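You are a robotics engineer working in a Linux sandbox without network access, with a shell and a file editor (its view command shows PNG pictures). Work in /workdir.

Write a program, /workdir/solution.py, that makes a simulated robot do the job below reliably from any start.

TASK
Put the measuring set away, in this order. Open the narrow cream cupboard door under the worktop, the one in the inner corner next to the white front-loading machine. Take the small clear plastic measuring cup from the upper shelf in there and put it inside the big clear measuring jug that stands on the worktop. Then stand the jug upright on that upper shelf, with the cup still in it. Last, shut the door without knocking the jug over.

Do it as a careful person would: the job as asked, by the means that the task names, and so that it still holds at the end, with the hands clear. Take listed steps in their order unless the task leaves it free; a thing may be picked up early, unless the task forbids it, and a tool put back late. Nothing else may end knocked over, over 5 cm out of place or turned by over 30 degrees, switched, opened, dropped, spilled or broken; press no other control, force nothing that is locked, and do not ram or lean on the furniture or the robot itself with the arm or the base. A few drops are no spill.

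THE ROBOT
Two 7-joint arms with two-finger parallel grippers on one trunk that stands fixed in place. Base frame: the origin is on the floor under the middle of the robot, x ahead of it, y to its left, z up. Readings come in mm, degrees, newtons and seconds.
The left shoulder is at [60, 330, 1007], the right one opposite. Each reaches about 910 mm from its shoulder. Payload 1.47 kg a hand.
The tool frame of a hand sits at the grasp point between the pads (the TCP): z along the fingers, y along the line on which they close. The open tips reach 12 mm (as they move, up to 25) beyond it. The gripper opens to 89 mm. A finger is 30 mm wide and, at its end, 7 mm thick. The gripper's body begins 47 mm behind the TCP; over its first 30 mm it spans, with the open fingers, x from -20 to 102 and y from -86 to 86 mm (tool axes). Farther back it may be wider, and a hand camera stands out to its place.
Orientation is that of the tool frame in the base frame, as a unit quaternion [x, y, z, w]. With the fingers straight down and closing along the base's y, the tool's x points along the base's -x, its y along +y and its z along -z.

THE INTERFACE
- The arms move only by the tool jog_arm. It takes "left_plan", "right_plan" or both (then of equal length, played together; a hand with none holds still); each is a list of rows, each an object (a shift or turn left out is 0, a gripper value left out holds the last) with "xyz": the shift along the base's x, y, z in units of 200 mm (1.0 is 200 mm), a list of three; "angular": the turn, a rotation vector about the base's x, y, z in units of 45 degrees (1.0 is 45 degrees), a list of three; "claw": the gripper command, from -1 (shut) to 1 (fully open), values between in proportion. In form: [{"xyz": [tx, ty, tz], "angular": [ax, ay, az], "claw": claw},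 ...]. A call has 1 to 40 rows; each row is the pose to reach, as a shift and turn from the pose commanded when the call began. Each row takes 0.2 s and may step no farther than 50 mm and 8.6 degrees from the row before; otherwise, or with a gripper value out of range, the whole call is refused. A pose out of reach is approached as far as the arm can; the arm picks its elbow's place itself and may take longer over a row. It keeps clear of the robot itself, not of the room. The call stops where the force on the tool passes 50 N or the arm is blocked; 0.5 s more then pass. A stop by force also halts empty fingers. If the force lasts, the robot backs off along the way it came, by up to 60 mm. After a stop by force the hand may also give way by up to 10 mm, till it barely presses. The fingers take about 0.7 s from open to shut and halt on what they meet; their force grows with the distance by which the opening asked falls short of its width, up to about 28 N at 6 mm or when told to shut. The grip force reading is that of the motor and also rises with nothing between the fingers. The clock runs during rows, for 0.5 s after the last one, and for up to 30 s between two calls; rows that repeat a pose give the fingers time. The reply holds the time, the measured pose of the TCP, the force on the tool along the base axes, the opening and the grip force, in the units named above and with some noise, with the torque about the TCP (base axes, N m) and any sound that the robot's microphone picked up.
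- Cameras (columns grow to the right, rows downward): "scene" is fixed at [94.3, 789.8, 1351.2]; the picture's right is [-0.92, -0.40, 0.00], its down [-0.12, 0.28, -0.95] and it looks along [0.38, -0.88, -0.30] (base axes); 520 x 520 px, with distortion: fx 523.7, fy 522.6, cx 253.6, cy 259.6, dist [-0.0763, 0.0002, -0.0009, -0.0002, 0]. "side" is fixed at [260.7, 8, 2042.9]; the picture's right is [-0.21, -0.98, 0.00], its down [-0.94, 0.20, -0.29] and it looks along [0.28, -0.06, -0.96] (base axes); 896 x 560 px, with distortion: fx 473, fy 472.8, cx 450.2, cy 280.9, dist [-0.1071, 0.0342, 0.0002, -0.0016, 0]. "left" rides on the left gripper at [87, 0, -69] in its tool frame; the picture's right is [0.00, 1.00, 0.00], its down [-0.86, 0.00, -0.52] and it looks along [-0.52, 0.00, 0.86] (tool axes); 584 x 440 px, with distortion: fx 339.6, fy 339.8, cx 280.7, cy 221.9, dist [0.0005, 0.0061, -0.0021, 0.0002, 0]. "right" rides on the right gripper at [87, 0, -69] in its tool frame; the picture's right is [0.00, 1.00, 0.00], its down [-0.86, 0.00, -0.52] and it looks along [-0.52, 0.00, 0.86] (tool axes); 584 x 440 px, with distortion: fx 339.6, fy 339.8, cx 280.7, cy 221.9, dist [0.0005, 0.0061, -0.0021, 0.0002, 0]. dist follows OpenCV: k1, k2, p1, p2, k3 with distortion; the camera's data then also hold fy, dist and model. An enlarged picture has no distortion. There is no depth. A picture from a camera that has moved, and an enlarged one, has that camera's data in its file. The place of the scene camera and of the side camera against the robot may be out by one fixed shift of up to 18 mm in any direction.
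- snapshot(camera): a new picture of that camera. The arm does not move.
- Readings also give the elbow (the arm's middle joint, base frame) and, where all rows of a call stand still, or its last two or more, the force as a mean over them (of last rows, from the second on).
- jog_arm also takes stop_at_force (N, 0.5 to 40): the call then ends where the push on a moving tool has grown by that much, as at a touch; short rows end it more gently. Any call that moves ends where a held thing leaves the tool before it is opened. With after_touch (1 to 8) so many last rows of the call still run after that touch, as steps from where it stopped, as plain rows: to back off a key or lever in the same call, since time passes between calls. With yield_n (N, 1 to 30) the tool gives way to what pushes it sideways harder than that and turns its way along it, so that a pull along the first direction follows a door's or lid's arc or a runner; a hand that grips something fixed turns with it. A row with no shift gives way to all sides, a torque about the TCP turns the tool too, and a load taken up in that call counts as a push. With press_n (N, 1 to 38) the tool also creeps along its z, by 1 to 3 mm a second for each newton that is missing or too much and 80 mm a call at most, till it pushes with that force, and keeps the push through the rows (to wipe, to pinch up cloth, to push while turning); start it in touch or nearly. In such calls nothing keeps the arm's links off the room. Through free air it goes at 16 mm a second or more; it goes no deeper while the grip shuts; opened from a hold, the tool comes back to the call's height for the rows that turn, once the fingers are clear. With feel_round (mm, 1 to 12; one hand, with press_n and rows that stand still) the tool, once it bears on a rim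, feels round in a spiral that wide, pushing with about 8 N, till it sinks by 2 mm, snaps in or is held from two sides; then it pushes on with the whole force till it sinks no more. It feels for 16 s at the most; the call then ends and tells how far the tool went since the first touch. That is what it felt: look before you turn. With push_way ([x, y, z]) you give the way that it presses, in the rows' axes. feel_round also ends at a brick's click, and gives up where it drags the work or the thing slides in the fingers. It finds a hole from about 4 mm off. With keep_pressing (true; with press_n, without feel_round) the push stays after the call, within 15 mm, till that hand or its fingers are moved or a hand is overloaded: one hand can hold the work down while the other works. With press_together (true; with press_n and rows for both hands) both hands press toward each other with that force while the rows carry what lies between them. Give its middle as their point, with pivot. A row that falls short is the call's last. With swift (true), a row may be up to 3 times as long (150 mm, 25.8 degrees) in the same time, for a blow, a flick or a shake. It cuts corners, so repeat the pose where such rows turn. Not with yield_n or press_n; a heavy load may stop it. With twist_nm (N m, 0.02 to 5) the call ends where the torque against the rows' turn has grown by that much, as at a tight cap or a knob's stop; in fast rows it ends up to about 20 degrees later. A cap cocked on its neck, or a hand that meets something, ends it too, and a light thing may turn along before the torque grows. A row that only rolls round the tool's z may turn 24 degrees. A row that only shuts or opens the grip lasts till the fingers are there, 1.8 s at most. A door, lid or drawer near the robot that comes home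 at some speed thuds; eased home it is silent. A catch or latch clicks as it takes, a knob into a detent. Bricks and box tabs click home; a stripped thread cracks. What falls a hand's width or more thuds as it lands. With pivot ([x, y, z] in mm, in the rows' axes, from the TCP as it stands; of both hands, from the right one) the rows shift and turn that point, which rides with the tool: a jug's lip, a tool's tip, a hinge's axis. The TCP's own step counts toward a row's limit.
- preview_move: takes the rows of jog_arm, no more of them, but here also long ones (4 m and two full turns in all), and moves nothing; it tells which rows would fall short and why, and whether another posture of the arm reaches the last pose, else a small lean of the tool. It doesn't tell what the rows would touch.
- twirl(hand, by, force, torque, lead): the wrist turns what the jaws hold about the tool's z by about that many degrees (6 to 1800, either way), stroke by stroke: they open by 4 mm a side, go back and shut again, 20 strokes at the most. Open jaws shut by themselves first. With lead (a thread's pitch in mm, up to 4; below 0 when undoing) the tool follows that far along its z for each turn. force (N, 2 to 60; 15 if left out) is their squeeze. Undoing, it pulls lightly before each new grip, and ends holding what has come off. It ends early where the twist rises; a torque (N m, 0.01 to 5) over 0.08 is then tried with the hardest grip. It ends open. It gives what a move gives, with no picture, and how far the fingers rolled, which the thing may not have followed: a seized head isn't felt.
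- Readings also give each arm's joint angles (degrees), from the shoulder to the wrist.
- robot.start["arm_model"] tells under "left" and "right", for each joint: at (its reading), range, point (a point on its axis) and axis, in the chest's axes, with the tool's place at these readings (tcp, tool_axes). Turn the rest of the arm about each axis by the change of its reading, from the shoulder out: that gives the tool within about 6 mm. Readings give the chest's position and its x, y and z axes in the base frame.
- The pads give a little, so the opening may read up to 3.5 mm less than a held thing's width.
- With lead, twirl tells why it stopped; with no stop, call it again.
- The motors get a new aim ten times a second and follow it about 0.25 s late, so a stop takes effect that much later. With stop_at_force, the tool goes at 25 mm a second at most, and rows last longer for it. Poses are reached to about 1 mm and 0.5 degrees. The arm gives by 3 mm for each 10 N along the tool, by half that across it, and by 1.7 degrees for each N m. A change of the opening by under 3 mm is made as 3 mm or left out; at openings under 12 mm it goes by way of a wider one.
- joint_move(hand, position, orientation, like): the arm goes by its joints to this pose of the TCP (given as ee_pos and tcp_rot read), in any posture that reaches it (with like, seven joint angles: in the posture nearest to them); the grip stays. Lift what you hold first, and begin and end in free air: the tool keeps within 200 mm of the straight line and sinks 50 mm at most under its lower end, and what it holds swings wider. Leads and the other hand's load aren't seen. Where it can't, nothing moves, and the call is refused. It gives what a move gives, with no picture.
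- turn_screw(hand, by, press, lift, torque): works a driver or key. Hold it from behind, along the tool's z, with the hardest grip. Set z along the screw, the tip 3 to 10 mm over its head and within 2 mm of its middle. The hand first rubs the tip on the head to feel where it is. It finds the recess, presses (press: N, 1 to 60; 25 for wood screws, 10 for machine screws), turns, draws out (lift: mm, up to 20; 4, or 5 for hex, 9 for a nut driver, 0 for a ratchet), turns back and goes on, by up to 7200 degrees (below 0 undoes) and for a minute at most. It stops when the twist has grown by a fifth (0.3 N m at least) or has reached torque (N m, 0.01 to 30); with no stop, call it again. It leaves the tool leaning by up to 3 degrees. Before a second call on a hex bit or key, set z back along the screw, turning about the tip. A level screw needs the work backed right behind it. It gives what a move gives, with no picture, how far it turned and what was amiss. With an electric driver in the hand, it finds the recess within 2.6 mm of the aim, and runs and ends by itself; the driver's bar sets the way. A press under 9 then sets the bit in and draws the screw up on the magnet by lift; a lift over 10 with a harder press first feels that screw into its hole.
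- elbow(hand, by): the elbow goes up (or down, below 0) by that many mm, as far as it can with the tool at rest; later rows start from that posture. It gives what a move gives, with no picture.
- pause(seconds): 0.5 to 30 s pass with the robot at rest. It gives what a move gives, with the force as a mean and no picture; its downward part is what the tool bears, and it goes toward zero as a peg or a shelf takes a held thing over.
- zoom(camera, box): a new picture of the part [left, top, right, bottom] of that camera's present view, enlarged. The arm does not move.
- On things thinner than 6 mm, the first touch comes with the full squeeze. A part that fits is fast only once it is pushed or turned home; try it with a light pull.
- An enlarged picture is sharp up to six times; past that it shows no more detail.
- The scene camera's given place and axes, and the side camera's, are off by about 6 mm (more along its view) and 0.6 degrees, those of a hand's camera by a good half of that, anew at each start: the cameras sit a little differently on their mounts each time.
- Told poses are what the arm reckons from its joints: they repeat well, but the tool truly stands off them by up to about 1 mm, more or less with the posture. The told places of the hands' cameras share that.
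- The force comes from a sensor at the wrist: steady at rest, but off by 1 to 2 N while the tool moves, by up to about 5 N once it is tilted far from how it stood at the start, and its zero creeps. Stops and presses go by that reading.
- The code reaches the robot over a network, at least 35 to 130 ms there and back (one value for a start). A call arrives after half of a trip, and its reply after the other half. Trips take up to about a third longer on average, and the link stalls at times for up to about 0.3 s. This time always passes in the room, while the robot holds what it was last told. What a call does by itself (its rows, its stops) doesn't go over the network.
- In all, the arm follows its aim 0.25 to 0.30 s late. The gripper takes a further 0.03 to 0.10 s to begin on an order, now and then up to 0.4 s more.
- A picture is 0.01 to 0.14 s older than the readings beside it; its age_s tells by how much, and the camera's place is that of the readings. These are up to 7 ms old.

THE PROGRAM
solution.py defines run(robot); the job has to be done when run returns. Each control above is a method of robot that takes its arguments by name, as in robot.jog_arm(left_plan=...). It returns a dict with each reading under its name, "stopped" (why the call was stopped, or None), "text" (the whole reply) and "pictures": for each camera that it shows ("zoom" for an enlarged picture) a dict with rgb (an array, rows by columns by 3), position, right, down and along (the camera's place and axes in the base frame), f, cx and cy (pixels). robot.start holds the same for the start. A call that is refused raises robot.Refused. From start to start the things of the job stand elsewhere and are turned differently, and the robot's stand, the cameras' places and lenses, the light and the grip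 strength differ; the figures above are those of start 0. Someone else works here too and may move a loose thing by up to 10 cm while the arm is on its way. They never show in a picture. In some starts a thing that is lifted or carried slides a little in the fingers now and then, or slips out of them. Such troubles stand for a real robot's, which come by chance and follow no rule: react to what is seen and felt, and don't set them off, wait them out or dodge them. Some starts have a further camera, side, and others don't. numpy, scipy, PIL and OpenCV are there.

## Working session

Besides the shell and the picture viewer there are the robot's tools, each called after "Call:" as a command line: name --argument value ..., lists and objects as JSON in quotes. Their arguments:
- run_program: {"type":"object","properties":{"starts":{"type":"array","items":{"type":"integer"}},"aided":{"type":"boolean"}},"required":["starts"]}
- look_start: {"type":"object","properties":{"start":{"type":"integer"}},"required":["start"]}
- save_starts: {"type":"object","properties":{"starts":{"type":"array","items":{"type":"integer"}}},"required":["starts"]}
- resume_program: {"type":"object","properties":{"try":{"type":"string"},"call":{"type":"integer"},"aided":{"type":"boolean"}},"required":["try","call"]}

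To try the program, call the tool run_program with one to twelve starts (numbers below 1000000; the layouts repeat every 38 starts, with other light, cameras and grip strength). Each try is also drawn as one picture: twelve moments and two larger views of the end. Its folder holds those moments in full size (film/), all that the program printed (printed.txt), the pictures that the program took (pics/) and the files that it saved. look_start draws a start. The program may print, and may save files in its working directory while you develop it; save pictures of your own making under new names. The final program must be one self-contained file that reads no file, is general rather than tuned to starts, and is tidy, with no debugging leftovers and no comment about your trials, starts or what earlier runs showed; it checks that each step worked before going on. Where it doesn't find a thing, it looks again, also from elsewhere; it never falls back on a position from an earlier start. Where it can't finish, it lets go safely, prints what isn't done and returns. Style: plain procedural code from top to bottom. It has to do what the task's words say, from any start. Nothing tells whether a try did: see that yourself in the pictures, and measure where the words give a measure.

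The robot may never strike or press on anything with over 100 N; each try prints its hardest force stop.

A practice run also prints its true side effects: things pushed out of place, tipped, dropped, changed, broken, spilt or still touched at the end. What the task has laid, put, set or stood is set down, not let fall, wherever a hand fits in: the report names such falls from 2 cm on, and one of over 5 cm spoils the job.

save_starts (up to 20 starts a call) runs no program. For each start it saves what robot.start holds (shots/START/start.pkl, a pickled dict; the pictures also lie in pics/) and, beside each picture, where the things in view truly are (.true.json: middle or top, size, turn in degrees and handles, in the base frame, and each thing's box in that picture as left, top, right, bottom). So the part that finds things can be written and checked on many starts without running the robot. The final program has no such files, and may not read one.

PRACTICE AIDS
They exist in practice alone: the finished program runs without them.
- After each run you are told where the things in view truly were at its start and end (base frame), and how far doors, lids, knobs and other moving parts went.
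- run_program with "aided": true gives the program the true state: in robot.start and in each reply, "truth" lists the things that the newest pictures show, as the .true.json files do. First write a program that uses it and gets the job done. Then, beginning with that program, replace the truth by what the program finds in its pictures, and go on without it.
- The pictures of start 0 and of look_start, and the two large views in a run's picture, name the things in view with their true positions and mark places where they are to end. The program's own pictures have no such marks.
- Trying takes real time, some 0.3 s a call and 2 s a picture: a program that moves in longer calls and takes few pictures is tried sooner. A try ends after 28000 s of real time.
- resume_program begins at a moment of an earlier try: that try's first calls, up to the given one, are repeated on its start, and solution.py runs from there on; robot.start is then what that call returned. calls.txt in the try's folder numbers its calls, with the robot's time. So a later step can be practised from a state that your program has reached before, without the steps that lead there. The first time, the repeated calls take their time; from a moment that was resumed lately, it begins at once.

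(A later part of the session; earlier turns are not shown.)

```bash
cd /workdir/dev; cat src/40_see.py src/45_find.py src/48_things.py
```

```text
# ---------------------------------------------------------------- pictures

def as_view(job, picture):
    """A picture without distortion, with its lens matrix and the camera's pose in the room."""
    lens = np.array([[picture["f"], 0, picture["cx"]], [0, picture.get("fy", picture["f"]), picture["cy"]], [0, 0, 1]])
    rgb = np.ascontiguousarray(picture["rgb"])
    if picture.get("dist") is not None:
        maps = cv2.initUndistortRectifyMap(lens, np.array(picture["dist"]), None, lens, rgb.shape[1::-1], cv2.CV_32FC1)
        rgb = cv2.remap(rgb, *maps, cv2.INTER_CUBIC, borderMode=cv2.BORDER_REPLICATE)
    pose = shift(*picture["position"])
    pose[:3, :3] = Rotation.from_matrix(np.transpose([picture[k] for k in ("right", "down", "along")])).as_matrix()
    return {"rgb": rgb, "lens": lens, "pose": job["base"] @ pose, "unhidden": np.ones(rgb.shape[:2], np.uint8)}


def project(view, points):
    """Pixels of points of the room; those behind the camera land far outside."""
    seen = (np.asarray(points, float) - view["pose"][:3, 3]) @ view["pose"][:3, :3] @ view["lens"].T
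    return np.where(seen[..., 2:] > 5, seen[..., :2] / np.maximum(seen[..., 2:], 5), -1e4)


def hand_view(job, side, picture):
    """The view of a hand's camera, corrected for its mount, in which the fingers are marked as hiding things."""
    view, tool, gap = as_view(job, picture), tool_pose(job, side), gap_of(job, side)
    view["pose"] = tool @ job["mounts"][side] @ np.linalg.inv(tool) @ view["pose"]
    for sign in (1, -1):
        for sections in zip(FINGER_SECTIONS, FINGER_SECTIONS[1:]):
            corners = [(x, sign * (gap / 2 + y), tip_reach(gap) - back)
                       for back, *ys in sections for y in ys for x in (-15, 15)]
            cv2.fillConvexPoly(view["unhidden"], cv2.convexHull(project(view, apply(tool, np.array(corners))).astype(int)), 0)
    view["unhidden"] = cv2.erode(view["unhidden"], np.ones((9, 9)))
    return view


def snapshot(job, side):
    return hand_view(job, side, job["robot"].snapshot(camera=side)["pictures"][side])


def zoom_on(job, side, view, centre, radius):
    """An enlarged picture of a ball of the room in the hand's present view; None if it can't be enlarged."""
    middle, size = project(view, centre), np.array(view["rgb"].shape[1::-1])
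    part = radius * view["lens"][0, 0] / ((centre - view["pose"][:3, 3]) @ view["pose"][:3, 2]) / size[1]
    if (middle < 0).any() or (middle > size).any() or part > 0.33:
        return None
    half = size * max(part, 1 / 12)
    middle = np.clip(middle, half, size - half)
    box = np.concatenate([middle - half, middle + half]).round().astype(int).tolist()
    return hand_view(job, side, job["robot"].zoom(camera=side, box=box)["pictures"]["zoom"])


def look_task(job, dice, target, distances, yaws, pitches, rolls=(-180, 180)):
    """Point the hand's camera at the target; the middles of the ranges are liked best."""
    distance, yaw, pitch, roll, aside, over = spread(dice, distances, yaws, pitches, rolls, (-8, 8), (0, 8))
    camera = (shift(*target) @ aim(yaw, pitch, roll + 90) @ shift(z=-distance) @ spin("y", aside) @ spin("x", -over))
    return make_task(camera @ np.linalg.inv(CAMERA), WIDE_OPEN, liking=-20 * ((dice[:, :3] - 0.5) ** 2).sum(1))


def sample(image, pixels):
    """The image's values at these pixels, zero outside of it."""
    flat = np.reshape(pixels, (-1, 2)).astype(np.float32)
    padded = np.resize(flat, (len(flat) // 1000 + 1, 1000, 2))
    values = cv2.remap(image, padded, None, cv2.INTER_LINEAR).reshape(-1, *image.shape[2:])
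    return values[:len(flat)].reshape(*np.shape(pixels)[:-1], *image.shape[2:])


# ---------------------------------------------------------------- fitting shapes to pictures

def edges_of(lines):
    """Short edges along the inner ones of lines that lie side by side on a surface, where it bends or ends.

    Each has its two ends and the normals of the two faces that meet in it; a repeated line is a border.
    """
    lines = np.array(np.broadcast_arrays(*lines), float)
    a, b = lines[1:-1, :-1], lines[1:-1, 1:]
    faces = np.array([np.cross(b - a, beside[:, :-1] - a) for beside in (lines[:-2], lines[2:])])
    faces /= np.linalg.norm(faces, axis=-1, keepdims=True) + 1e-9
    return np.stack([a, b, *faces], 2)[np.linalg.norm(faces.sum(0), axis=-1) > 0.05].astype(np.float32)


def dotted(corners, step):
    corners = np.array(corners, float)
    return np.vstack([np.linspace(a, b, 1 + int(np.linalg.norm(b - a) / step), endpoint=False)
                      for a, b in zip(corners, corners[1:])] + [corners[-1]])


def tube_edges(rings):
    """The edges of a surface through the rings, closed at the first one."""
    return np.vstack([edges_of([rings[0].mean(0), *rings, rings[-1]]),
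                      edges_of([rings[:, -2], *rings.swapaxes(0, 1)])])


def shape_of(name):
    around = np.linspace(0, 360, 33)
    radii, heights = dotted(PROFILES[name], 20 if name == "jug" else 12).T[:, :, None]
    if name == "cup":
        return tube_edges((spin("z", around) @ shift(radii, 0, heights))[..., :3, 3])
    radii = radii + JUG_SPOUT * (heights / JUG_HEIGHT) ** 6 * np.exp(-((around - 180) / 18) ** 2)
    x, z, wide, thick = dotted(HANDLE[::-1], 16).T[:, :, None]
    oval = np.linspace(0, 2 * np.pi, 11)
    sections = shift(x, 0, z) @ spin("y", heading_of([np.gradient(z, axis=0), np.gradient(x, axis=0)]))
    return np.vstack([tube_edges((spin("z", around) @ shift(radii, 0, heights))[..., :3, 3]),
                      tube_edges((sections @ shift(thick * np.cos(oval), wide * np.sin(oval)))[..., :3, 3])])


def edge_maps(view, tint):
    """At several blurs, for each pixel: the slope of the tint, the lie of any edge, and whether it is unhidden."""
    logs = np.log(cv2.GaussianBlur(view["rgb"].astype(np.float32), (0, 0), 1.1) + 10)
    channels = logs @ np.array([tint, GREYER, (0.2, 0.3, 0.2)], np.float32).T
    slopes = cv2.Sobel(channels, -1, 1, 0) + 1j * cv2.Sobel(channels, -1, 0, 1)
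    slopes /= 2.5 * np.median(np.abs(slopes), (0, 1)) + 1e-3
    rising, lie = slopes[..., 0], (slopes[..., 1:] ** 2).sum(-1)
    rising, lie = (part / (1 + cv2.dilate(np.abs(part), np.ones((5, 5)))) for part in (rising, lie))
    maps = np.dstack([rising.real, rising.imag, lie.real, lie.imag, view["unhidden"]]) * view["unhidden"][..., None]
    return [cv2.GaussianBlur(maps.astype(np.float32), (0, 0), blur) for blur in BLURS]


def agreement(view, maps, edges, poses):
    """For each pose of a shape, how many pixels of its outline agree with the picture, are in sight, and there are."""
    in_camera = (np.linalg.inv(view["pose"]) @ poses).astype(np.float32)
    eyes = np.linalg.inv(in_camera)[:, :3, 3]
    solid = sum(np.sign(eyes @ edges[:, face].T - (edges[:, 0] * edges[:, face]).sum(1)) for face in (2, 3))
    which, edge = np.nonzero(solid)
    to_pixels = view["lens"].astype(np.float32) @ in_camera[:, :3]
    ends = [((to_pixels[:, :, :3] @ edges[:, end].T)[which, :, edge] + to_pixels[which, :, 3]).T for end in (0, 1)]
    ahead = np.minimum(ends[0][2], ends[1][2]) > 40
    a, b = (np.where(ahead, (x + 1j * y) / np.maximum(depth, 40), -9) for x, y, depth in ends)
    length, middle = np.abs(b - a) + 1e-6, (a + b) / 2
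    inward = -1j * (b - a) / length * np.sign(solid[which, edge])
    seen = sample(maps, np.transpose([middle.real, middle.imag]).clip(-9, 9999)).T * length
    agreed = ((seen[0] - 1j * seen[1]) * inward + (seen[2] - 1j * seen[3]) * inward ** 2).real
    return np.array([np.bincount(which, part, len(poses)) for part in (agreed, seen[4], length)])


def varied_best(dice, merit, count, radius):
    """The best of the dice; one counts for less with every better one near it."""
    order = np.argsort(-merit)[:800]
    crowd = np.tril(spatial.distance.cdist(dice[order], dice[order]) < radius).sum(1)
    return order[np.argsort(-merit[order] * crowd ** -0.3, kind="stable")[:count]]


def best_fit(job, views, tint, edges, poses_of, ranges):
    """Search the ranges, their middles most, for the numbers whose pose lays a shape best on the pictures.

    Gives that pose, how well its outline agrees with the pictures, and what share of it is in sight.
    """
    random, maps = job["random"], [edge_maps(view, tint) for view in views]
    dice = 0.5 + random.uniform(-0.5, 0.5, (8000, 1, len(ranges))) * random.uniform(0, 5, (8000, 1, 1)).clip(0, 1)
    for level, blur in enumerate(BLURS):
        for _ in range(8):
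            poses = poses_of(*spread(dice.reshape(-1, len(ranges)), *ranges))[:, 0]
            agreed, in_sight, whole = sum(agreement(view, its[level], edges, poses) for view, its in zip(views, maps))
            likely = 1 + 0.15 * np.exp(-35 * ((dice - 0.5) ** 2).sum(2))
            merit = likely * (agreed / (in_sight + 30) ** 0.25 / (whole + 30) ** 0.25).reshape(likely.shape)
            best = dice[np.arange(len(dice)), merit.argmax(1)]
            best = best[varied_best(best, merit.max(1), 96 >> level, blur / 50)]
            best[-1] = 0.5
            size = len(best), 8 << level
            steps = random.normal(size=(*size, len(ranges))) * blur * 10 ** random.uniform(-3.2, -1.4, (*size, 1))
            steps += random.uniform(-0.6, 0.6, steps.shape) * (random.random(steps.shape) < 0.06)
            steps += (random.choice(best, size) - best[:, None]) * random.uniform(-2, 0.6, (*size, 1)).clip(0)
            steps[:, 0] = 0
            dice = 1 - np.abs(1 - np.abs(best[:, None] + steps))
    best = np.argmax(merit)
    return poses[best], agreed[best] / (in_sight[best] + 30), in_sight[best] / whole[best]


# ---------------------------------------------------------------- finding things

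def calibrate_camera(job, side):
    """Find how a hand's camera sits on its mount, by where it sees the open fingers."""
    outline = dotted(FINGER_OUTLINE, 2) + [0, gap_of(job, side) / 2, 0]
    edges = np.vstack([edges_of([line.mean(0), line, line]) for line in (outline, outline * [1, -1, 1])])
    view, tool = as_view(job, job["start"]["pictures"][side]), tool_pose(job, side)
    seen, quality, _ = best_fit(job, [view], DARKER, edges, lambda *off: tool @ shift(*off), [(-16, 16)] * 3)
    job["mounts"][side] = np.linalg.inv(seen) @ tool if quality > 0.5 else np.eye(4)


def fit_room(job, views):
    """Find the room frame by the two edges of the worktop that meet in the inner corner; tells whether both show."""
    line = dotted([(0, -800, 0), (0, 0, 0), (-600, 0, 0)], 20) + [*WORKTOP_CORNER, 0]
    edges = edges_of([line + [inward, inward, z] for inward, z in
                      ((50, WORKTOP), (0, WORKTOP), (0, WORKTOP_UNDERSIDE), (50, WORKTOP_UNDERSIDE))])
    room, quality, _ = best_fit(job, views, YELLOWER, edges, lambda x, y, turn: shift(x, y) @ spin("z", turn),
                                [(300, 1300), (-800, 800), (-120, 60)])
    marks = apply(room, np.array([(0, -150, 0), (-150, 0, 0)]) + [*WORKTOP_CORNER, WORKTOP])
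    found = quality > 0.8 and sum(sample(view["unhidden"], project(view, marks)) for view in views).all()
    if found:
        set_room(job, room)
    return found


def find_room(job):
    """Find the corner with the hands' cameras; if need be, from higher up and turned to either side."""
    for side in SIDES:
        calibrate_camera(job, side)
    if fit_room(job, [hand_view(job, side, job["start"]["pictures"][side]) for side in SIDES]):
        return True
    for turn in (20, -40, 60):
        for side in SIDES:
            glide(job, side, shift(z=15) @ tool_pose(job, side) @ spin("z", turn))
        if fit_room(job, [snapshot(job, side) for side in SIDES]):
            return True
    return False


def refine_room(job, side):
    """Correct the room frame sideways by the dark gap beside the shut door, seen from close by."""
    line = dotted([(0, -DOOR_WIDTH - 1.5, DOOR_TOP - 8), (0, -DOOR_WIDTH - 1.5, DOOR_TOP - 120)], 8)
    edges = edges_of([line + [0, aside, 0] for aside in (1.2, 1.2, -1.2, -1.2)])
    off, quality, _ = best_fit(job, [snapshot(job, side)], DARKER, edges, lambda y: shift(y=y), [(-20, 20)])
    if quality > 0.7:
        set_room(job, job["room"] @ off)


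def find_plant(job, view):
    """Note where the pot plant stands, by the green of its leaves."""
    red, green, blue = cv2.blur(view["rgb"], (3, 3)).astype(float).transpose(2, 0, 1)
    leaves = ((green > red) & (green > 1.35 * blue + 5)).astype(np.float32) * view["unhidden"]
    places = shift(*np.mgrid[0:640:5, -900:300:5], WORKTOP + 165)[..., :3, 3]
    cover = cv2.GaussianBlur(sample(leaves, project(view, places)), (0, 0), 10)
    if cover.max() > 0.2:
        job["things"]["plant"] = shift(*places.reshape(-1, 3)[cover.argmax(), :2], WORKTOP)


def in_cupboard(pose):
    return pose[2, 3] < WORKTOP_UNDERSIDE


def fit_standing(job, view, name, guess, leeway):
    """The cup or the jug, upright on the guess's level and within leeway (x, y) of it; and whether it clearly shows."""
    tint, enough = (GREYER, 0.4) if name == "jug" else (UNTINTED, 0.26) if in_cupboard(guess) else (YELLOWER, 0.48)
    ranges = [(-reach, reach) for reach in leeway] + [(-190, 190)] * (name == "jug")
    pose, quality, share = best_fit(job, [view], tint, shape_of(name),
                                    lambda x, y, turn=0: shift(x, y) @ guess @ spin("z", turn), ranges)
    return pose, quality * min(share / 0.7, 1) ** 0.5 > enough


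def locate(job, side, name, guess=None, leeway=(125, 125)):
    """Look from here for the cup or the jug, near a guess or else near its last place; tells whether it was found."""
    view = snapshot(job, side)
    pose, found = fit_standing(job, view, name, job["things"][name] if guess is None else guess, leeway)
    height = POSTS[name][0][2]
    closer = zoom_on(job, side, view, pose[:3, 3] + [0, 0, height / 2], 0.9 * height)
    if closer:
        pose, found = fit_standing(job, closer, name, pose, (50, 50))
    if found:
        job["things"][name] = pose
    job["sure"][name] = found
    return found


def search(job, name, level, scatter):
    """Look over the whole worktop or shelf for a thing, from a place picked with some scatter."""
    middle, leeway, distances, yaws, pitches, rolls = LOOKOUTS[level]
    off = job["random"].uniform(-scatter, scatter, 4)
    side, _ = reach(job, look_task, (*(middle + off[:2] * leeway / 2), level + 50), distances,
                    yaws + 12 * off[2:3], pitches + 10 * off[3:], rolls)
    if side is None:
        return
    if level == WORKTOP and not scatter:
        find_plant(job, snapshot(job, side))
    locate(job, side, name, shift(*middle, level), leeway)


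def know(job, name):
    """Make sure of where the cup or the jug stands, searching first on the level where it was last."""
    low = in_cupboard(job["things"][name]) if name in job["things"] else name == "cup"
    likely, other = (SHELF, WORKTOP) if low else (WORKTOP, SHELF)
    for level, scatter in ((likely, 0), (likely, 0.6), (likely, 1), (other, 0), (likely, 1), (other, 1), (likely, 1)):
        if not job["sure"][name] and (level == WORKTOP or job["door"] > AJAR):
            search(job, name, level, scatter)
    return job["sure"][name]


def survey(job):
    """Find the room and the jug; until the jug is found, keep off the worktop."""
    job["unseen"] = [((-30, -800, WORKTOP), (600, 150, WORKTOP + 235))]
    found = find_room(job) and know(job, "jug")
    job["unseen"] = []
    return found


def fit_held(job, side, tint, ranges):
    """The grasp as the hand's camera sees it, after the thing has slid and turned between the pads; and how clearly."""
    (name, grasp), tool = job["held"], tool_pose(job, side)
    pads, from_pads = tool @ shift(z=10), shift(z=-10) @ np.linalg.inv(grasp)
    pose, quality, _ = best_fit(job, [snapshot(job, side)], tint, shape_of(name), lambda x, z, sag, skew:
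                                pads @ shift(x, 0, z) @ spin("y", sag) @ spin("x", skew) @ from_pads, ranges)
    return np.linalg.inv(pose) @ tool, quality


def cup_on_fingers(job, side):
    """Whether the cup hangs on the spread fingers, which their opening doesn't tell."""
    if fit_held(job, side, YELLOWER, [(-8, 8), (-12, 12), (-15, 15), (-4, 4)])[1] < 0.62:
        lose_hold(job, side)
    return job["held"] is not None


def measure_grasp(job, side):
    """See how the jug hangs by its handle now."""
    if job["held"][0] == "jug" and gap_of(job, side) > 15:
        grasp, quality = fit_held(job, side, GREYER, [(-30, 30), (-12, 12), (-45, 45), (-4, 4)])
        if quality > 0.4:
            job["held"] = "jug", grasp
```

```bash
cd /workdir/dev; cat src/50_door.py src/60_ways.py src/80_run.py
```

```text
# ---------------------------------------------------------------- the door

def widest_door(job):
    """How far the door can open before it comes near the robot's trunk."""
    angles = np.arange(30, DOOR_WIDEST + 1)
    edge = apply(job["room"] @ spin("z", -angles), np.array([[0, -DOOR_WIDTH, 710], [DOOR_THICKNESS, -DOOR_WIDTH, 710]]))
    clear = np.minimum.accumulate(box_distance(edge.T, TRUNK).min(0)) > 12
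    return float(angles[clear].max(initial=30))


def knob_task(job, dice, end):
    """Come up to the knob, draw the door to the angle end, and back off."""
    around, lean, skew = spread(dice, (-200, 200), (-42, 42), (-12, 12))
    door = np.concatenate([np.full(3, job["door"]), np.linspace(job["door"], end, 7), np.full(2, end)])
    back = np.array([66, 44, 22] + [0] * 7 + [18, 36]) + 14
    ways = spin("z", -door) @ shift(*KNOB) @ spin("x", around) @ aim(skew, lean) @ shift(z=-back)
    return make_task(ways, 56, 3, -(np.abs(lean) / 6 + np.abs(skew) / 3), door=door, busy=("door",))


def pushing_poses(door, face, radius, height, turn):
    """Poses of shut fingers that just touch the door's outer (face -1) or inner (face 1) side at these angles."""
    local = spin("z", door) @ turn
    tip = tip_reach(0)
    corners = apply(local, np.array([[x, y, z] for x in (-15, 15) for y in (-7, 7) for z in np.linspace(-45, 0, 10)]))
    nearest = np.where(corners[..., 2] + height[..., None] < DOOR_TOP + 3, face * corners[..., 0], 1e3).min(-1)
    return (spin("z", -door) @ shift(DOOR_THICKNESS * (face > 0) - face * nearest, -radius, height) @ local
            @ shift(z=-tip))


def widen_task(job, dice, end):
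    """Dip the fingers behind the top of the door, sweep it to the angle end, and lift them out."""
    yaw, follow_door, pitch, roll, radius = spread(dice, (-180, 180), (0, 1), (55, 90), (-180, 180), (270, 335))
    sweep = np.linspace(job["door"] - 5, end, 12)
    hand = np.concatenate([np.full(3, sweep[0]), sweep, np.full(4, end - 3)])
    door = np.maximum(np.maximum.accumulate(hand), job["door"])
    lift = np.array([90, 60, 30] + [0] * 13 + [30, 60, 90])
    turn = aim(yaw - follow_door * (hand - end), pitch, roll)
    ways = shift(z=lift) @ pushing_poses(hand, 1, radius, np.full(1, DOOR_TOP - 24), turn)
    return make_task(ways, 0, 3, pitch / 8, door=door, busy=("door",))


def shut_task(job, dice, end):
    """Dip the fingers before the door, push it to the angle end, and back off."""
    yaw, last_yaw, pitch, last_pitch, roll, radius, drop = spread(
        dice, (-90, 90), (-60, 60), (35, 90), (15, 50 if end < 10 else 90), (-180, 180), (200, 275), (40, 90))
    part = np.concatenate([np.zeros(3), np.linspace(0, 1, 16), np.ones(2)])
    hand = job["door"] + 5 + part * (end - job["door"] - 5) + np.array([0] * 19 + [6, 12])
    door = np.minimum(np.minimum.accumulate(hand), job["door"])
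    lift = np.array([90, 60, 30] + [0] * 18)
    turn = aim(yaw + part * (last_yaw - yaw), pitch + part * (last_pitch - pitch), roll)
    height = DOOR_TOP - 26 - part * (drop - 26) * (end < 10)
    ways = shift(z=lift) @ pushing_poses(hand, -1, radius, height, turn)
    liking = radius / 10 - np.abs(last_yaw) / 6 - np.abs(last_yaw - yaw) / 20
    return make_task(ways, 0, 18, liking, door=door, busy=("door",))


def crack_door(job):
    """Draw the door ajar by its knob."""
    side, way = reach(job, knob_task, AJAR)
    if side is None:
        return False
    if job["door"] == 0:
        refine_room(job, side)
    glide(job, side, way[:3])
    glide(job, side, way[3], stop_at_force=10)
    gripped = abs(set_gap(job, side, 0) - KNOB_WIDTH) < 6
    if gripped:
        begin = tool_pose(job, side)
        glide(job, side, way[4:10] @ np.linalg.inv(way[3]) @ begin, 10)
        gripped = gap_of(job, side) > KNOB_WIDTH / 2
        job["door"] -= difference(begin, tool_pose(job, side))[1][2]
    set_gap(job, side, 56)
    glide(job, side, tool_pose(job, side) @ shift(z=-36))
    return gripped


def widen_door(job):
    side, way = reach(job, widen_task, widest_door(job))
    if side is None:
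        return False
    swept = glide(job, side, way[:4], 20) and glide(job, side, way[4:15], 14)
    job["door"] = widest_door(job)
    glide(job, side, way[15:])
    return swept


def push_door_shut(job, force):
    """Push the door until it stops; tells whether it stopped where it is shut."""
    side, way = reach(job, shut_task, 0.0)
    if side is None:
        return False
    touched = (glide(job, side, way[:4], 20) and glide(job, side, way[4:17], 16)
               and not glide(job, side, [way[17], way[18], shift(x=14) @ way[18]], 4, stop_at_force=force))
    short = way[18, 0, 3] - tool_pose(job, side)[0, 3]
    shut = touched and short < 7
    job["door"] = 0.0 if shut else np.degrees(np.arcsin(np.clip(short / -way[18, 1, 3], 0, 0.94)))
    glide(job, side, shift(x=-45) @ tool_pose(job, side))
    if shut:
        park(job, side)
    return shut


def open_door(job):
    return any(crack_door(job) for _ in range(3)) and any(widen_door(job) for _ in range(3))


def shut_door(job):
    return any(push_door_shut(job, force) for force in (10, 22, 36))


# ---------------------------------------------------------------- ways of handling the cup and the jug

def rim_grasp(around, heading, pitch):
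    """The tool in the jug's frame, pinching the wall so many degrees from the handle; heading is 90 or -90."""
    sine, cosine = np.sin(np.radians(pitch)), np.cos(np.radians(pitch))
    depth = np.minimum(47 * sine - 20 * cosine - 3, 20)
    return (spin("z", around) @ shift(JUG_RIM - 3 - 3 * cosine, 0, JUG_HEIGHT - depth) @ spin("y", JUG_TAPER)
            @ aim(heading, pitch))


def handle_grasp(pitch, height):
    """The tool in the jug's frame, gripping the handle from behind."""
    return shift(HANDLE[-1, 0] + 2, 0, height) @ aim(180, pitch) @ shift(z=-10)


def from_above(poses, height):
    return shift(z=np.linspace(height, 0, 4)) @ poses


def from_outside(dice, ways):
    """The ways, each led up to from the mouth of the cupboard."""
    before, aside, rise, turn = spread(dice[:, -4:], (20, 150), (-0.8, 0.8), (0, 0.5), (-35, 35))
    part = np.linspace(1, 0, LEAD_IN, endpoint=False)
    x, y, z = ways[:, :1, :3, 3].transpose(2, 0, 1)
    out = part * np.maximum(x + before, 10)
    lead = shift(x - out, y + aside * out, z + rise * out) @ spin("z", turn * out / 250) @ shift(-x, -y, -z) @ ways[:, :1]
    return np.concatenate([lead, ways], 1)


def jug_task(job, dice, grasps):
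    """Come down on the jug, from a little behind, in one of the grasps; the steeper the better."""
    chosen = grasps[(dice[:, 0] * 0.9999 * len(grasps)).astype(int)]
    grips = job["things"]["jug"] @ chosen[:, None]
    back = -np.linspace(50, 0, 4) * grips[..., :2, 2].transpose(2, 0, 1)
    return make_task(shift(*back) @ from_above(grips, 90), JUG_GAP, 3, -30 * (chosen[:, 2, 2] + 0.5), busy=("jug",))


def cover_task(job, dice, grasp, goal):
    """Lower the held jug, mouth down, over the cup, draw the cup to the goal in it and lift it off.

    The cup should come near the middle of the mouth; beforehand, a jug that is tilted lets the camera see it.
    """
    yaw, last_yaw, high_tilt, low_tilt, short = spread(dice, (-30, 50), (-30, 55), (-25, 18), (-2, 15), (0, 24))
    cup = job["things"]["cup"][:3, 3]
    toward = (goal - cup) / np.linalg.norm(goal - cup)
    part = np.concatenate([np.zeros(3), np.linspace(0, 1, 8), np.ones(3)])
    places = cup + part[:, None] * (goal - cup) + np.array([0] * 4 + [40] * 7 + [22] * 3)[:, None] * toward
    behind = JUG_RIM - short * (part == 0) - np.array([45] + [0] * 13)
    height = np.array([92, 90, 50] + [16] * 9 + [52, 92])
    tilt = low_tilt + (high_tilt - low_tilt) * (height - 16) / 76
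    mouths = (shift(*places.T) @ spin("z", yaw + part * (last_yaw - yaw))
              @ shift(behind, 0, height) @ spin("y", tilt) @ shift(-JUG_RIM))
    hold = spin("y", 180) @ shift(z=-JUG_HEIGHT) @ grasp
    mouths = from_outside(dice, mouths @ hold) @ np.linalg.inv(hold)
    spare = np.minimum(np.linalg.norm(mouths[..., :2, 3] - mouths[:, LEAD_IN + 2, None, :2, 3], axis=-1) / 6, 20) + 2
    mouths[..., 1, 3] = mouths[..., 1, 3].clip(WALLS[0] + JUG_RIM + spare, WALLS[1] - JUG_RIM - spare)
    off_middle = np.linalg.norm(mouths[:, LEAD_IN + 2, None, :2, 3] - cup[:2], axis=-1)
    liking = high_tilt / 3 - (np.abs(last_yaw - yaw) + np.abs(low_tilt - 8)) / 10 - off_middle ** 2 / 25
    return make_task(mouths @ hold, 22, LEAD_IN + 3, liking, load_balls("jug", grasp) - [0, 0, 0, 16], busy=("cup", "jug"))


def cup_side_task(job, dice, cup):
    """Reach into the cupboard and put the fingers round the cup."""
    yaw, pitch, slope = spread(dice, (-35, 50), (12, 50), (5, 45))
    grips = shift(*cup[:3, 3]) @ shift(z=54) @ aim(yaw, pitch) @ shift(z=-3)
    back = np.linspace(85, 0, 4)
    ways = aim(yaw, slope) @ shift(z=-back) @ np.linalg.inv(aim(yaw, slope)) @ grips
    return make_task(from_outside(dice, ways), CUP_GAP, LEAD_IN + 3, busy=("cup",))


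def inner_grasp(yaw):
    """The tool in the cup's frame, with the finger tips in its mouth."""
    return shift(z=CUP_HEIGHT + 7) @ aim(yaw, 90)


def cup_top_task(job, dice):
    """Dip the shut fingers into the cup."""
    yaw, = spread(dice, (-200, 200))
    return make_task(from_above(job["things"]["cup"] @ inner_grasp(yaw), 66), 0, 3, busy=("cup",))


def into_jug_task(job, dice):
    """Lower the hand with the cup into the middle of the jug, best spread along its spout; high up it may lean."""
    yaw, toward, lean = spread(dice, (-200, 200), (-200, 200), (0, 20))
    leaning = spin("z", toward) @ spin("y", lean * [1, 0.6, 0.2, 0, 0]) @ spin("z", -toward)
    heights = JUG_FLOOR + np.array([172, 120, 70, 35, 0])
    ways = job["things"]["jug"] @ shift(-2, 0, heights + CUP_HEIGHT) @ leaning @ shift(z=-CUP_HEIGHT) @ inner_grasp(yaw)
    return make_task(ways, SPREAD_GAP, 4, -25 * np.abs(np.cos(np.radians(yaw))) - lean / 3, busy=("jug",))


def shelf_task(job, dice, grasp):
    """Carry the held jug into the cupboard and lower it on the shelf."""
    x, y, yaw = spread(dice, (135, 260), (-260, -110), (-35, 55))
    jugs = shift(x, y, SHELF) @ spin("z", yaw + 180)
    return make_task(from_outside(dice, from_above(jugs @ grasp, 63)), JUG_GAP, LEAD_IN + 3,
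                     np.minimum(x, 180) / 4 - np.abs(y + 185) / 10, load_balls("jug", grasp, 15), busy=("jug", "cup"))


def worktop_task(job, dice, grasp, name, wish=None):
    """Lower a thing on the worktop, handy for the working arm, clear of other things and near a wished pose."""
    x, y, yaw = spread(dice, (42 if name == "jug" else 30, 260), (-720, 60), (-200, 200))
    stands, places = shift(x, y, WORKTOP) @ spin("z", yaw), np.hstack([x, y])
    away = np.linalg.norm(places - job["arms"][job["worker"]]["points"][0, :2], axis=1)
    liking = -((away - 520) / 15) ** 2 - np.abs(places - [110, -250]) @ [1 / 8, 1 / 20]
    for other, pose in job["things"].items():
        if other != name:
            liking -= np.maximum(POSTS[other][0][1] + 130 - np.linalg.norm(places - pose[:2, 3], axis=1), 0) / 2
    if wish is not None:
        liking -= unlikeness(stands[:, 0], wish)
    return make_task(from_above(stands @ grasp, 75), CUP_GAP, 3, liking, load_balls(name, grasp, 15), busy=(name,))


def unlikeness(a, b):
    move, turn = difference(a, b)
    return np.linalg.norm(move, axis=-1) / 4 + np.linalg.norm(turn, axis=-1)


# ---------------------------------------------------------------- the job

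def let_go(job):
    """Stand on the worktop whatever a hand still holds."""
    for _ in range(3):
        if job["held"] is not None:
            set_aside(job, job["holder"])


def run(robot):
    job = {
        "robot": robot, "start": robot.start, "reading": robot.start, "random": np.random.default_rng(0),
        "room": np.eye(4), "base": np.eye(4), "mounts": {}, "door": 0.0,
        "things": {}, "sure": {"cup": False, "jug": False}, "unseen": [],
        "held": None, "holder": None, "turning over": False, "travel gap": WIDE_OPEN,
        "worker": None, "parked": set(), "restaged": 0,
        "stock": {}, "trodden": {side: [robot.start[side + "_joint angles"]] for side in SIDES},
    }
    steps = [(survey, "find the cupboard and the jug"), (open_door, "open the door"), (nest_cup, "put the cup into the jug"),
             (shelve_jug, "stand the jug on the shelf"), (shut_door, "shut the door")]
    while steps and steps[0][0](job):
        steps.pop(0)
    if steps:
        let_go(job)
        print("Not done:", "; ".join(words for _, words in steps))
```

```bash
cd /workdir/dev; cat src/70_steps.py; cat cups.py; cat ed.py; cat harness.py
```

```text
# ---------------------------------------------------------------- handling

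def aimed_anew(job, side, name, task, way):
    """Look at a thing once more; the way corrected for where it stands now, or None if that won't do."""
    planned = job["things"][name]
    if not locate(job, side, name):
        return None
    corrected = job["things"][name] @ np.linalg.inv(planned) @ way
    near = np.linalg.norm(difference(way[-1], corrected[-1])[0]) < 35
    return corrected if near and still_fits(job, side, task, corrected) else None


def still_fits(job, side, task, way):
    whole = np.concatenate([between(tool_pose(job, side), way[0], 8, 2), way])
    return task_margins(job, side, task, whole[None], joints_of(job, side))[0] > LEAST - 4


def carry(job, side, tolerance, maker, *details):
    """Bring the held thing to the beginning of a task; its way, made up for any sag in the grip, or None.

    Where the arm can't make up for all of the sag, up to tolerance degrees of it are left.
    """
    for _ in range(3):
        planned = job["held"][1]
        task = options(job, side, maker, planned, *details)
        way = reach_with(job, side, task)
        if way is None:
            return None
        measure_grasp(job, side)
        grasp = job["held"][1]
        task["load"] = maker(job, np.zeros((1, DICE)), grasp, *details)["load"]
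        for assumed in [grasp, *between(grasp, planned, 6, 3)][:1 + tolerance // 3]:
            corrected = way @ np.linalg.inv(planned) @ assumed
            if still_fits(job, side, task, corrected[:-1]):
                return corrected
    return None


def pick(job, side, name, task):
    """Grip a thing and lift it; tells whether it is in the hand."""
    park(job, SIDES[side == "left"])
    way = reach_with(job, side, task)
    if way is None or not glide(job, side, way[:-3]):
        return False
    last = aimed_anew(job, side, name, task, way[-4:])
    if last is not None:
        arrived = glide(job, side, last[0]) and glide(job, side, last[1:], stop_at_force=4)
        if arrived and set_gap(job, side, 0 if task["gap"] else SPREAD_GAP) > 3:
            job["holder"], job["held"] = side, (name, np.linalg.inv(job["things"].pop(name)) @ last[-1])
            way = np.concatenate([way[:-4], [shift(z=last[0, 2, 3] - last[-1, 2, 3] + 8) @ last[-1]]])
            glide(job, side, way[-1], 12)
        else:
            way, job["sure"][name] = np.concatenate([way[:-4], last[:1]]), False
            set_gap(job, side, task["gap"])
    glide(job, side, way[-4 if last is None else -1::-1], 20)
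    return still_held(job, side)


def lower(job, side, way, gap):
    """Carry the held thing along the way until it stands, let go and draw back; tells whether that was done."""
    if not glide(job, side, way[:-3], 20) or not still_held(job, side):
        glide(job, side, way[-4::-1], 20)
        return False
    glide(job, side, [*way[-3:], shift(z=-22) @ way[-1]], 5, stop_at_force=7 if job["held"][0] == "jug" else 2.5)
    arrived = still_held(job, side) and np.linalg.norm(difference(tool_pose(job, side), way[-1])[0]) < 35
    if arrived:
        (name, grasp), job["held"] = job["held"], None
        stands = way[-1] @ np.linalg.inv(grasp)
        job["things"][name] = shift(*stands[:3, 3]) @ spin("z", heading_of(stands[:, 0]))
        set_gap(job, side, gap)
    glide(job, side, way[-2::-1], 20)
    return arrived


def cover_and_draw(job, side):
    """With the jug in the hand, cover the cup and draw it to the handy spot."""
    for _ in range(3):
        way = carry(job, side, 0, cover_task, job["handy spot"][:3, 3])
        if way is None:
            return
        planned = job["things"]["cup"]
        if glide(job, side, way[:LEAD_IN + 1], 16):
            locate(job, side, "cup")
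            moved = difference(planned, job["things"]["cup"])[0]
            if np.linalg.norm(moved) < 12:
                way[LEAD_IN + 1:LEAD_IN + 4, 0, 3] += moved[0]
                if glide(job, side, way[LEAD_IN + 1], 16) and glide(job, side, way[LEAD_IN + 2:LEAD_IN + 4], stop_at_force=2.5):
                    glide(job, side, way[LEAD_IN + 4:], 8)
                    job["things"]["cup"], job["sure"]["cup"] = job["handy spot"], True
                    return
                glide(job, side, way[LEAD_IN + 1], 16)
        glide(job, side, way[LEAD_IN::-1], 16)
        if not (still_held(job, side) and job["sure"]["cup"]):
            return


def set_aside(job, side, wish=None):
    """Stand the held thing on the worktop; tells whether it stands there."""
    name, gap = job["held"][0], gap_of(job, side)
    way = carry(job, side, 15, worktop_task, name, wish)
    opening = JUG_GAP if name == "jug" else CUP_GAP if gap > SPREAD_GAP + 5 else 0
    return way is not None and lower(job, side, way, opening) and locate(job, side, name)


def cup_is_in_jug(job):
    return np.linalg.norm(difference(job["things"]["cup"], job["things"]["jug"])[0]) < 40


def restage_jug(job, wish=None):
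    """Move the jug to where the working arm can do more with it."""
    grasps = rim_grasp(*(part.ravel() for part in np.meshgrid(np.r_[-110:-49:10, 50:111:10], (-90, 90), np.r_[40:91:10])))
    job["turning over"] = False
    for side in sorted(SIDES, key=lambda s: s != job["worker"]):
        task = options_alone(job, side, jug_task, grasps)
        if task:
            job["restaged"] += pick(job, side, "jug", task) and set_aside(job, side, wish)
            break
    if job["held"] is None:
        park(job, SIDES[job["worker"] == "left"])


def leading_on(job, task, held, next_task):
    """The task of taking a thing, cut down to postures from which a route leads on to the next one; or None."""
    if not task or not next_task:
        return None
    side, others = job["worker"], {name: pose for name, pose in job["things"].items() if name != held[0]}
    apart = spatial.distance.cdist(task["begins"][:, 4:], next_task["begins"][:, 4:], "cityblock")
    merits = merits_of(task) + (merits_of(next_task) - np.maximum(apart - 100, 0) / 4).max(1)
    for _ in range(3):
        posture = task["begins"][np.argmax(merits)]
        alike = np.abs(task["begins"] - posture)[:, 3:].max(1) < 25
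        holding = {**job, "held": held, "travel gap": 20, "things": others,
                   "reading": {**job["reading"], side + "_joint angles": posture}}
        if merits.max() > -1e3 and plan_route(holding, side, next_task):
            return {**task, **{key: task[key][alike] for key in ("ways", "liking", "begins", "room")}}
        merits[alike] = -1e3
    return None


def take_jug_for(job, choices, turning_over):
    """Take the jug for one of the choices (grasp, task); tells whether it is held. It may be turned round instead."""
    side, job["turning over"] = job["worker"], turning_over
    choices = sorted(choices, key=lambda choice: -merits_of(choice[1]).max())
    good = [choice for choice in choices if choice[1]["room"].max() > 0.7 * min(choices[0][1]["room"].max(), AMPLE)]
    for grasp, task in choices if job["restaged"] > 2 else good:
        take = leading_on(job, options(job, side, jug_task, grasp[None]), ("jug", grasp), task)
        if take:
            return pick(job, side, "jug", take)
    for grasp, task in choices:
        take = leading_on(job, options(job, side, worktop_task, grasp, "jug"), ("jug", grasp), task)
        if take:
            restage_jug(job, take["ways"][np.argmax(merits_of(take)), -1] @ np.linalg.inv(grasp))
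            break
    return False


def choose_worker(job):
    """The arm that reaches the shelf best does the handling; note where it best takes the cup."""
    spots = [(side, shift(x, y, SHELF)) for side in SIDES for x in (120, 165) for y in (-230, -170)]
    merits = [merits_of(options_alone(job, side, cup_side_task, spot)).max()
              - np.linalg.norm(difference(spot, job["things"]["cup"])[0]) / 10 for side, spot in spots]
    job["worker"], job["handy spot"] = spots[np.argmax(merits)]
    park(job, SIDES[job["worker"] == "left"])


def draw_cup_near(job):
    """Borrow the jug to draw the cup to where the fingers get round it, and put the jug back."""
    side, choices = job["worker"], []
    for grasp in handle_grasp(np.array([10, -6]), np.array([65, 55])):
        task = options(job, side, cover_task, grasp, job["handy spot"][:3, 3])
        choices += [(grasp, task)] if task else []
    if choices and take_jug_for(job, choices, True):
        cover_and_draw(job, side)
        if still_held(job, side):
            set_aside(job, side)
    job["turning over"] = False
    return bool(choices)


def fetch_cup(job):
    """Take the cup from the shelf and stand it on the worktop; False if it is out of all reach."""
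    side, cup = job["worker"], job["things"]["cup"]
    task = options(job, side, cup_side_task, cup)
    if merits_of(task).max() < 2.4 * LEAST and draw_cup_near(job):
        return True
    if not task:
        return False
    held = "cup", np.linalg.inv(cup) @ task["ways"][np.argmax(task["room"]), -1]
    if pick(job, side, "cup", leading_on(job, task, held, options(job, side, worktop_task, held[1], "cup"))):
        set_aside(job, side)
    return True


def lower_cup_into_jug(job):
    """Take the cup from the worktop on the spread fingers and stand it in the jug."""
    side = job["worker"]
    if not (pick(job, side, "cup", options_alone(job, side, cup_top_task)) and cup_on_fingers(job, side)):
        return
    for _ in range(3):
        task = options(job, side, into_jug_task)
        way = reach_with(job, side, task)
        way = None if way is None else aimed_anew(job, side, "jug", task, way)
        if way is not None and lower(job, side, way, 0):
            locate(job, side, "cup")
        if not (still_held(job, side) and job["sure"]["jug"]):
            break
    if still_held(job, side):
        set_aside(job, side)


def nest_cup(job):
    """Bring the cup from the shelf into the jug."""
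    for _ in range(14):
        if job["held"] is not None or not (know(job, "jug") and know(job, "cup")):
            return False
        if job["worker"] is None:
            choose_worker(job)
        if cup_is_in_jug(job):
            del job["things"]["cup"]
            return True
        if in_cupboard(job["things"]["cup"]):
            if not fetch_cup(job):
                return False
        elif options_alone(job, job["worker"], into_jug_task):
            lower_cup_into_jug(job)
        else:
            restage_jug(job)
    return False


def shelve_jug(job):
    """Stand the jug on the upper shelf."""
    side, choices = job["worker"], []
    for grasp in handle_grasp(np.array([20, 35, 50]), np.array([80, 90, 100])):
        task = options(job, side, shelf_task, grasp)
        choices += [(grasp, task)] if task else []
    for _ in range(6 if choices else 0):
        if job["held"] is not None or not know(job, "jug"):
            return False
        if take_jug_for(job, choices, False):
            way = carry(job, side, 15, shelf_task)
            if way is not None and lower(job, side, way, JUG_GAP):
                return (locate(job, side, "jug") or know(job, "jug")) and in_cupboard(job["things"]["jug"])
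            if still_held(job, side):
                set_aside(job, side)
    return False


CUPS={0: (211, -133), 1: (211, -175), 2: (296, -218), 3: (255, -108), 4: (148, -123), 5: (296, -106), 6: (315, -308), 7: (293, -89), 8: (293, -308), 9: (349, -306), 10: (379, -219), 11: (119, -50), 12: (328, -281), 13: (293, -120), 14: (340, -244), 15: (209, -319), 16: (337, -127), 17: (222, -315), 18: (351, -224), 19: (388, -310), 20: (200, -194), 21: (97, -105), 22: (194, -205), 23: (308, -306), 24: (110, -163), 25: (265, -124), 26: (163, -87), 27: (331, -130), 28: (242, -124), 29: (100, -252), 30: (244, -260), 31: (291, -166), 32: (281, -328), 33: (152, -153), 34: (139, -171), 35: (291, -100), 36: (210, -84), 37: (166, -278)}
PLANTS={0: (194, -436), 1: (420, -425), 2: (300, -490), 3: (300, -600), 4: (300, -470), 5: (295, -510), 6: (420, -425), 7: (290, -355), 8: (215, -430), 9: (300, -635), 10: (295, -255), 11: (230, -445), 12: (305, -575), 13: (285, -485), 14: (305, -570), 15: (290, -315), 16: (280, -470), 17: (440, -440), 18: (315, -575), 19: (300, -495), 20: (300, -275), 21: (300, -540), 22: (285, -325), 23: (300, -485), 24: (285, -510), 25: (285, -305), 26: (290, -300), 27: (305, -490), 28: (295, -540), 29: (290, -495), 30: (290, -585), 31: (300, -605), 32: (485, -435), 33: (295, -485), 34: (460, -435), 35: (295, -470), 36: (295, -500), 37: (295, -510)}
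"""put(file, text): replace the top-level functions defined in text; drop(file, names); sub(file, old, new)"""
import re,subprocess
def span(s,name):
    m=re.search(r'^def '+name+r'\(',s,re.M)
    if not m: return None
    n=re.search(r'^(def |# ----|[A-Z_]+[ ,])',s[m.end():],re.M)
    return m.start(),(m.end()+n.start() if n else len(s))
def path(f):
    import glob;return glob.glob('/workdir/dev/src/'+f+'*')[0]
def put(f,text,after=None):
    p=path(f);s=open(p).read();last=after
    for part in re.split(r'^(?=def )',text,flags=re.M)[1:]:
        name=re.match(r'def (\w+)',part).group(1);part=part.rstrip()+'\n\n\n';sp=span(s,name)
        if sp is None: e=span(s,last)[1] if last else len(s);sp=(e,e)
        s=s[:sp[0]]+part+s[sp[1]:];last=name
    open(p,'w').write(s);build()
def drop(f,*names):
    p=path(f);s=open(p).read()
    for n in names: a,b=span(s,n);s=s[:a]+s[b:]
    open(p,'w').write(s);build()
def sub(f,old,new):
    p=path(f);s=open(p).read();assert old in s,old;open(p,'w').write(s.replace(old,new));build()
def build(): subprocess.run('/workdir/dev/build.sh')
"""Development only: logs calls and views, gives the truth."""
import os
os.environ['OMP_NUM_THREADS']='1'
import pickle,time,numpy as np,vis,sim
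import main as M
np.set_printoptions(precision=1,suppress=True,linewidth=200)
class Log:
    def __init__(s,robot): s.robot=robot;s.start=robot.start;s.Refused=robot.Refused;s.T={};s.note(robot.start);s.job=None;s.n=0
    def note(s,r):
        t=r.get('truth') or []
        if isinstance(t,dict): t=t.get('things') or sum((v if isinstance(v,list) else v.get('things',[]) for v in t.values() if isinstance(v,(list,dict))),[])
        for x in t: s.T[x['name']]=x
    def __getattr__(s,name):
        f=getattr(s.robot,name)
        def g(**kw):
            r=f(**kw);s.n+=1;s.note(r);j=s.job
            h=kw.get('hand') or ('left' if 'left_plan' in kw else 'right' if 'right_plan' in kw else None)
            rest={k:(len(v) if k.endswith('plan') else v) for k,v in kw.items()}
            if h and j:
                k={**j,'reading':r}
                print(f'  [{s.n}] {name}',rest,'t',r['clock'],'p',M.tool_pose(k,h)[:3,3],'F',M.force_on(k,h),'gap',M.gap_of(k,h),'STOP '+str(r['stopped']) if r.get('stopped') else '',[l for l in r['text'].split('\n') if 'sound' in l.lower() or 'heard' in l.lower()] or '')
            else: print(f'  [{s.n}] {name}',rest)
            return r
        return g
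def layout_of(st):
    best=None
    for s in range(38):
        o=pickle.load(open(f'/workdir/shots/{s}/start.pkl','rb'))
        d=np.abs(o['pictures']['left']['rgb'][::8,::8].astype(float)/o['pictures']['left']['rgb'].mean((0,1))-st['pictures']['left']['rgb'][::8,::8]/st['pictures']['left']['rgb'].mean((0,1))).mean()
        if best is None or d<best[0]: best=(d,s)
    return best[1]
def begin(robot,s=None):
    rb=Log(robot)
    if s is None:
        j=rb.T.get('measuring jug')
        s=min(range(38),key=lambda k:np.linalg.norm(np.subtract(vis.truth(k)['measuring jug']['centre'],j['centre']))) if j else layout_of(robot.start)
    job=sim.new_job(rb,s);rb.job=job;job['things']=sim.true_things(s);job['layout']=s
    print('layout',s,{k:v[:2,3] for k,v in job['things'].items()})
    pr=getattr(M.plan_route,'orig',M.plan_route)
    def plan(job,side,task):
        t=time.time();r=pr(job,side,task);print('   route',side,len(task['room']),r and sim.route_least(job,side,r),round(time.time()-t,1));return r
    plan.orig=pr;M.plan_route=plan
    return job
def true_cup(job):
    c=job['robot'].T.get('egg water measure')
    return None if c is None else np.linalg.inv(sim.room_of(job['layout']))@M.shift(*c['centre'][:2],c['foot_top_z'][0])
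def keep(job,name,view):
    if view is not None:
        n=job['robot'].n
        pickle.dump({**view,'truth':dict(job['robot'].T),'layout':job['layout'],'room':job['room'],'reading':{k:v for k,v in job['reading'].items() if k!='pictures'}},open(f'v{n:03d}_{name}.pkl','wb'))
def true_pose(job,name):
    if name=='cup': return true_cup(job)
    j=job['robot'].T['measuring jug'];X=sim.true_things(job['layout'],job['robot'].T)['jug'];X[2,3]=j['foot_top_z'][0];return X
def report(job,tag):
    T=job['robot'].T;o=[]
    for n,k in (('jug','measuring jug'),('cup','egg water measure')):
        if k in T: X=true_pose(job,n);o.append(f"{n} {X[:3,3]} yaw {M.heading_of(X[:,0]):.0f} tilt {T[k]['tilt']}")
    print('TRUE',tag,' | '.join(o))
def aided_look(job,side,name):
    keep(job,name+'near',M.snapshot(job,side));report(job,'look '+name)
    X=true_pose(job,name)
    if name=='cup': X=M.shift(*X[:3,3])
    job['things'][name]=X;return True
def spy(job):
    """snapshots after grips and releases"""
    sg=getattr(M.set_gap,'orig',M.set_gap);rw=getattr(M.reach_with,'orig',M.reach_with)
    def set_gap(job,side,gap):
        keep(job,'before',M.snapshot(job,side));report(job,'before gap')
        r=sg(job,side,gap);keep(job,'after',M.snapshot(job,side));report(job,'after gap');return r
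    def reach_with(job,side,task):
        if job['held']: keep(job,'held',M.snapshot(job,side));report(job,'held');print('   moment',job['reading'][side+'_moment'],'expected',(M.tool_pose(job,side)@np.linalg.inv(job['held'][1]))[:3,3])
        r=rw(job,side,task)
        if job['held']: keep(job,'held',M.snapshot(job,side));report(job,'arrived');print('   expected',(M.tool_pose(job,side)@np.linalg.inv(job['held'][1]))[:3,3])
        return r
    set_gap.orig=sg;reach_with.orig=rw;M.set_gap=set_gap;M.reach_with=reach_with
def unspy():
    M.set_gap=getattr(M.set_gap,'orig',M.set_gap);M.reach_with=getattr(M.reach_with,'orig',M.reach_with)
SIZE={'jug':(72,125),'cup':(38,70)}
def fresh(job,side,name,tag):
    key={'jug':'measuring jug','cup':'egg water measure'}[name];old=job['robot'].T.pop(key,None)
    v=M.snapshot(job,side);v['belief']={k:x.copy() for k,x in job['things'].items()};v['held']=job['held'];v['side']=side;v['door']=job['door'];keep(job,tag,v)
    if key not in job['robot'].T: print('NOT IN VIEW',name);return False
    report(job,tag);return True
def a_locate(job,side,name):
    if not fresh(job,side,name,name+'near'): job['things'].pop(name);return False
    X=true_pose(job,name)
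    if job['robot'].T[{'jug':'measuring jug','cup':'egg water measure'}[name]]['tilt']>20: print('EVENT tipped',name);raise KeyError('tipped')
    if name=='cup': X=M.shift(*X[:3,3])
    d=np.linalg.norm(X[:3,3]-job['things'][name][:3,3])
    if d>12: print('EVENT moved',name,round(d))
    job['things'][name]=X;return True
def a_know(job,name):
    if name in job['things']: return True
    print('EVENT lost',name);return False
def a_grasp(job,side):
    fresh(job,side,'jug','inhand');j=job['robot'].T['measuring jug'];X=M.tool_pose(job,side)@np.linalg.inv(job['held'][1])
    Y=fit_true_jug(j,job['base'],X);d=M.difference(np.eye(4),np.linalg.inv(X)@Y);print('   in hand off by',d[0],d[1]);job['held']='jug',np.linalg.inv(Y)@M.tool_pose(job,side);return True
def aid(job):
    M.locate,M.know,M.measure_grasp=a_locate,a_know,a_grasp
    lw=getattr(M.lower,'orig',M.lower)
    def lower(job,side,way,gap):
        name=job['held'][0];fresh(job,side,name,'held'+name);print('   expected',(M.tool_pose(job,side)@np.linalg.inv(job['held'][1]))[:3,3]);return lw(job,side,way,gap)
    lower.orig=lw;M.lower=lower
    sh=getattr(M.still_held,'orig',M.still_held)
    def still_held(job,side):
        h=job['held'];r=sh(job,side)
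        if h and not r: print('EVENT slipped',h[0]);fresh(job,side,h[0],'slipped')
        return r
    still_held.orig=sh;M.still_held=still_held

A_=np.linspace(0,2*np.pi,72);HULL=np.vstack([np.c_[48.5*np.cos(A_),48.5*np.sin(A_),0*A_],np.c_[60*np.cos(A_),60*np.sin(A_),145+0*A_],[[-72,0,145],[98,0,20],[101,0,111],[96,0,130],[82,0,136]]])
def fit_true_jug(j,base,X):
    h=M.apply(base,np.array(j['handles'],float))[0];a=np.arange(-25,25,.25);H=M.shift(94.9,0,79.5)
    Y=X@H@M.spin('y',a);Y[:,:3,3]=h;Y=Y@np.linalg.inv(H);z=M.apply(Y,HULL)[...,2]
    Y=Y[np.argmin(np.abs(z.min(1)-j['foot_top_z'][0])+np.abs(z.max(1)-j['foot_top_z'][1]))]
    c=M.apply(base,np.array([j['centre']],float))[0];d=(M.heading_of(h-c)-M.heading_of(Y[:,0])+180)%360-180
    return M.shift(*h)@M.spin('z',d)@M.shift(*-h)@Y
```

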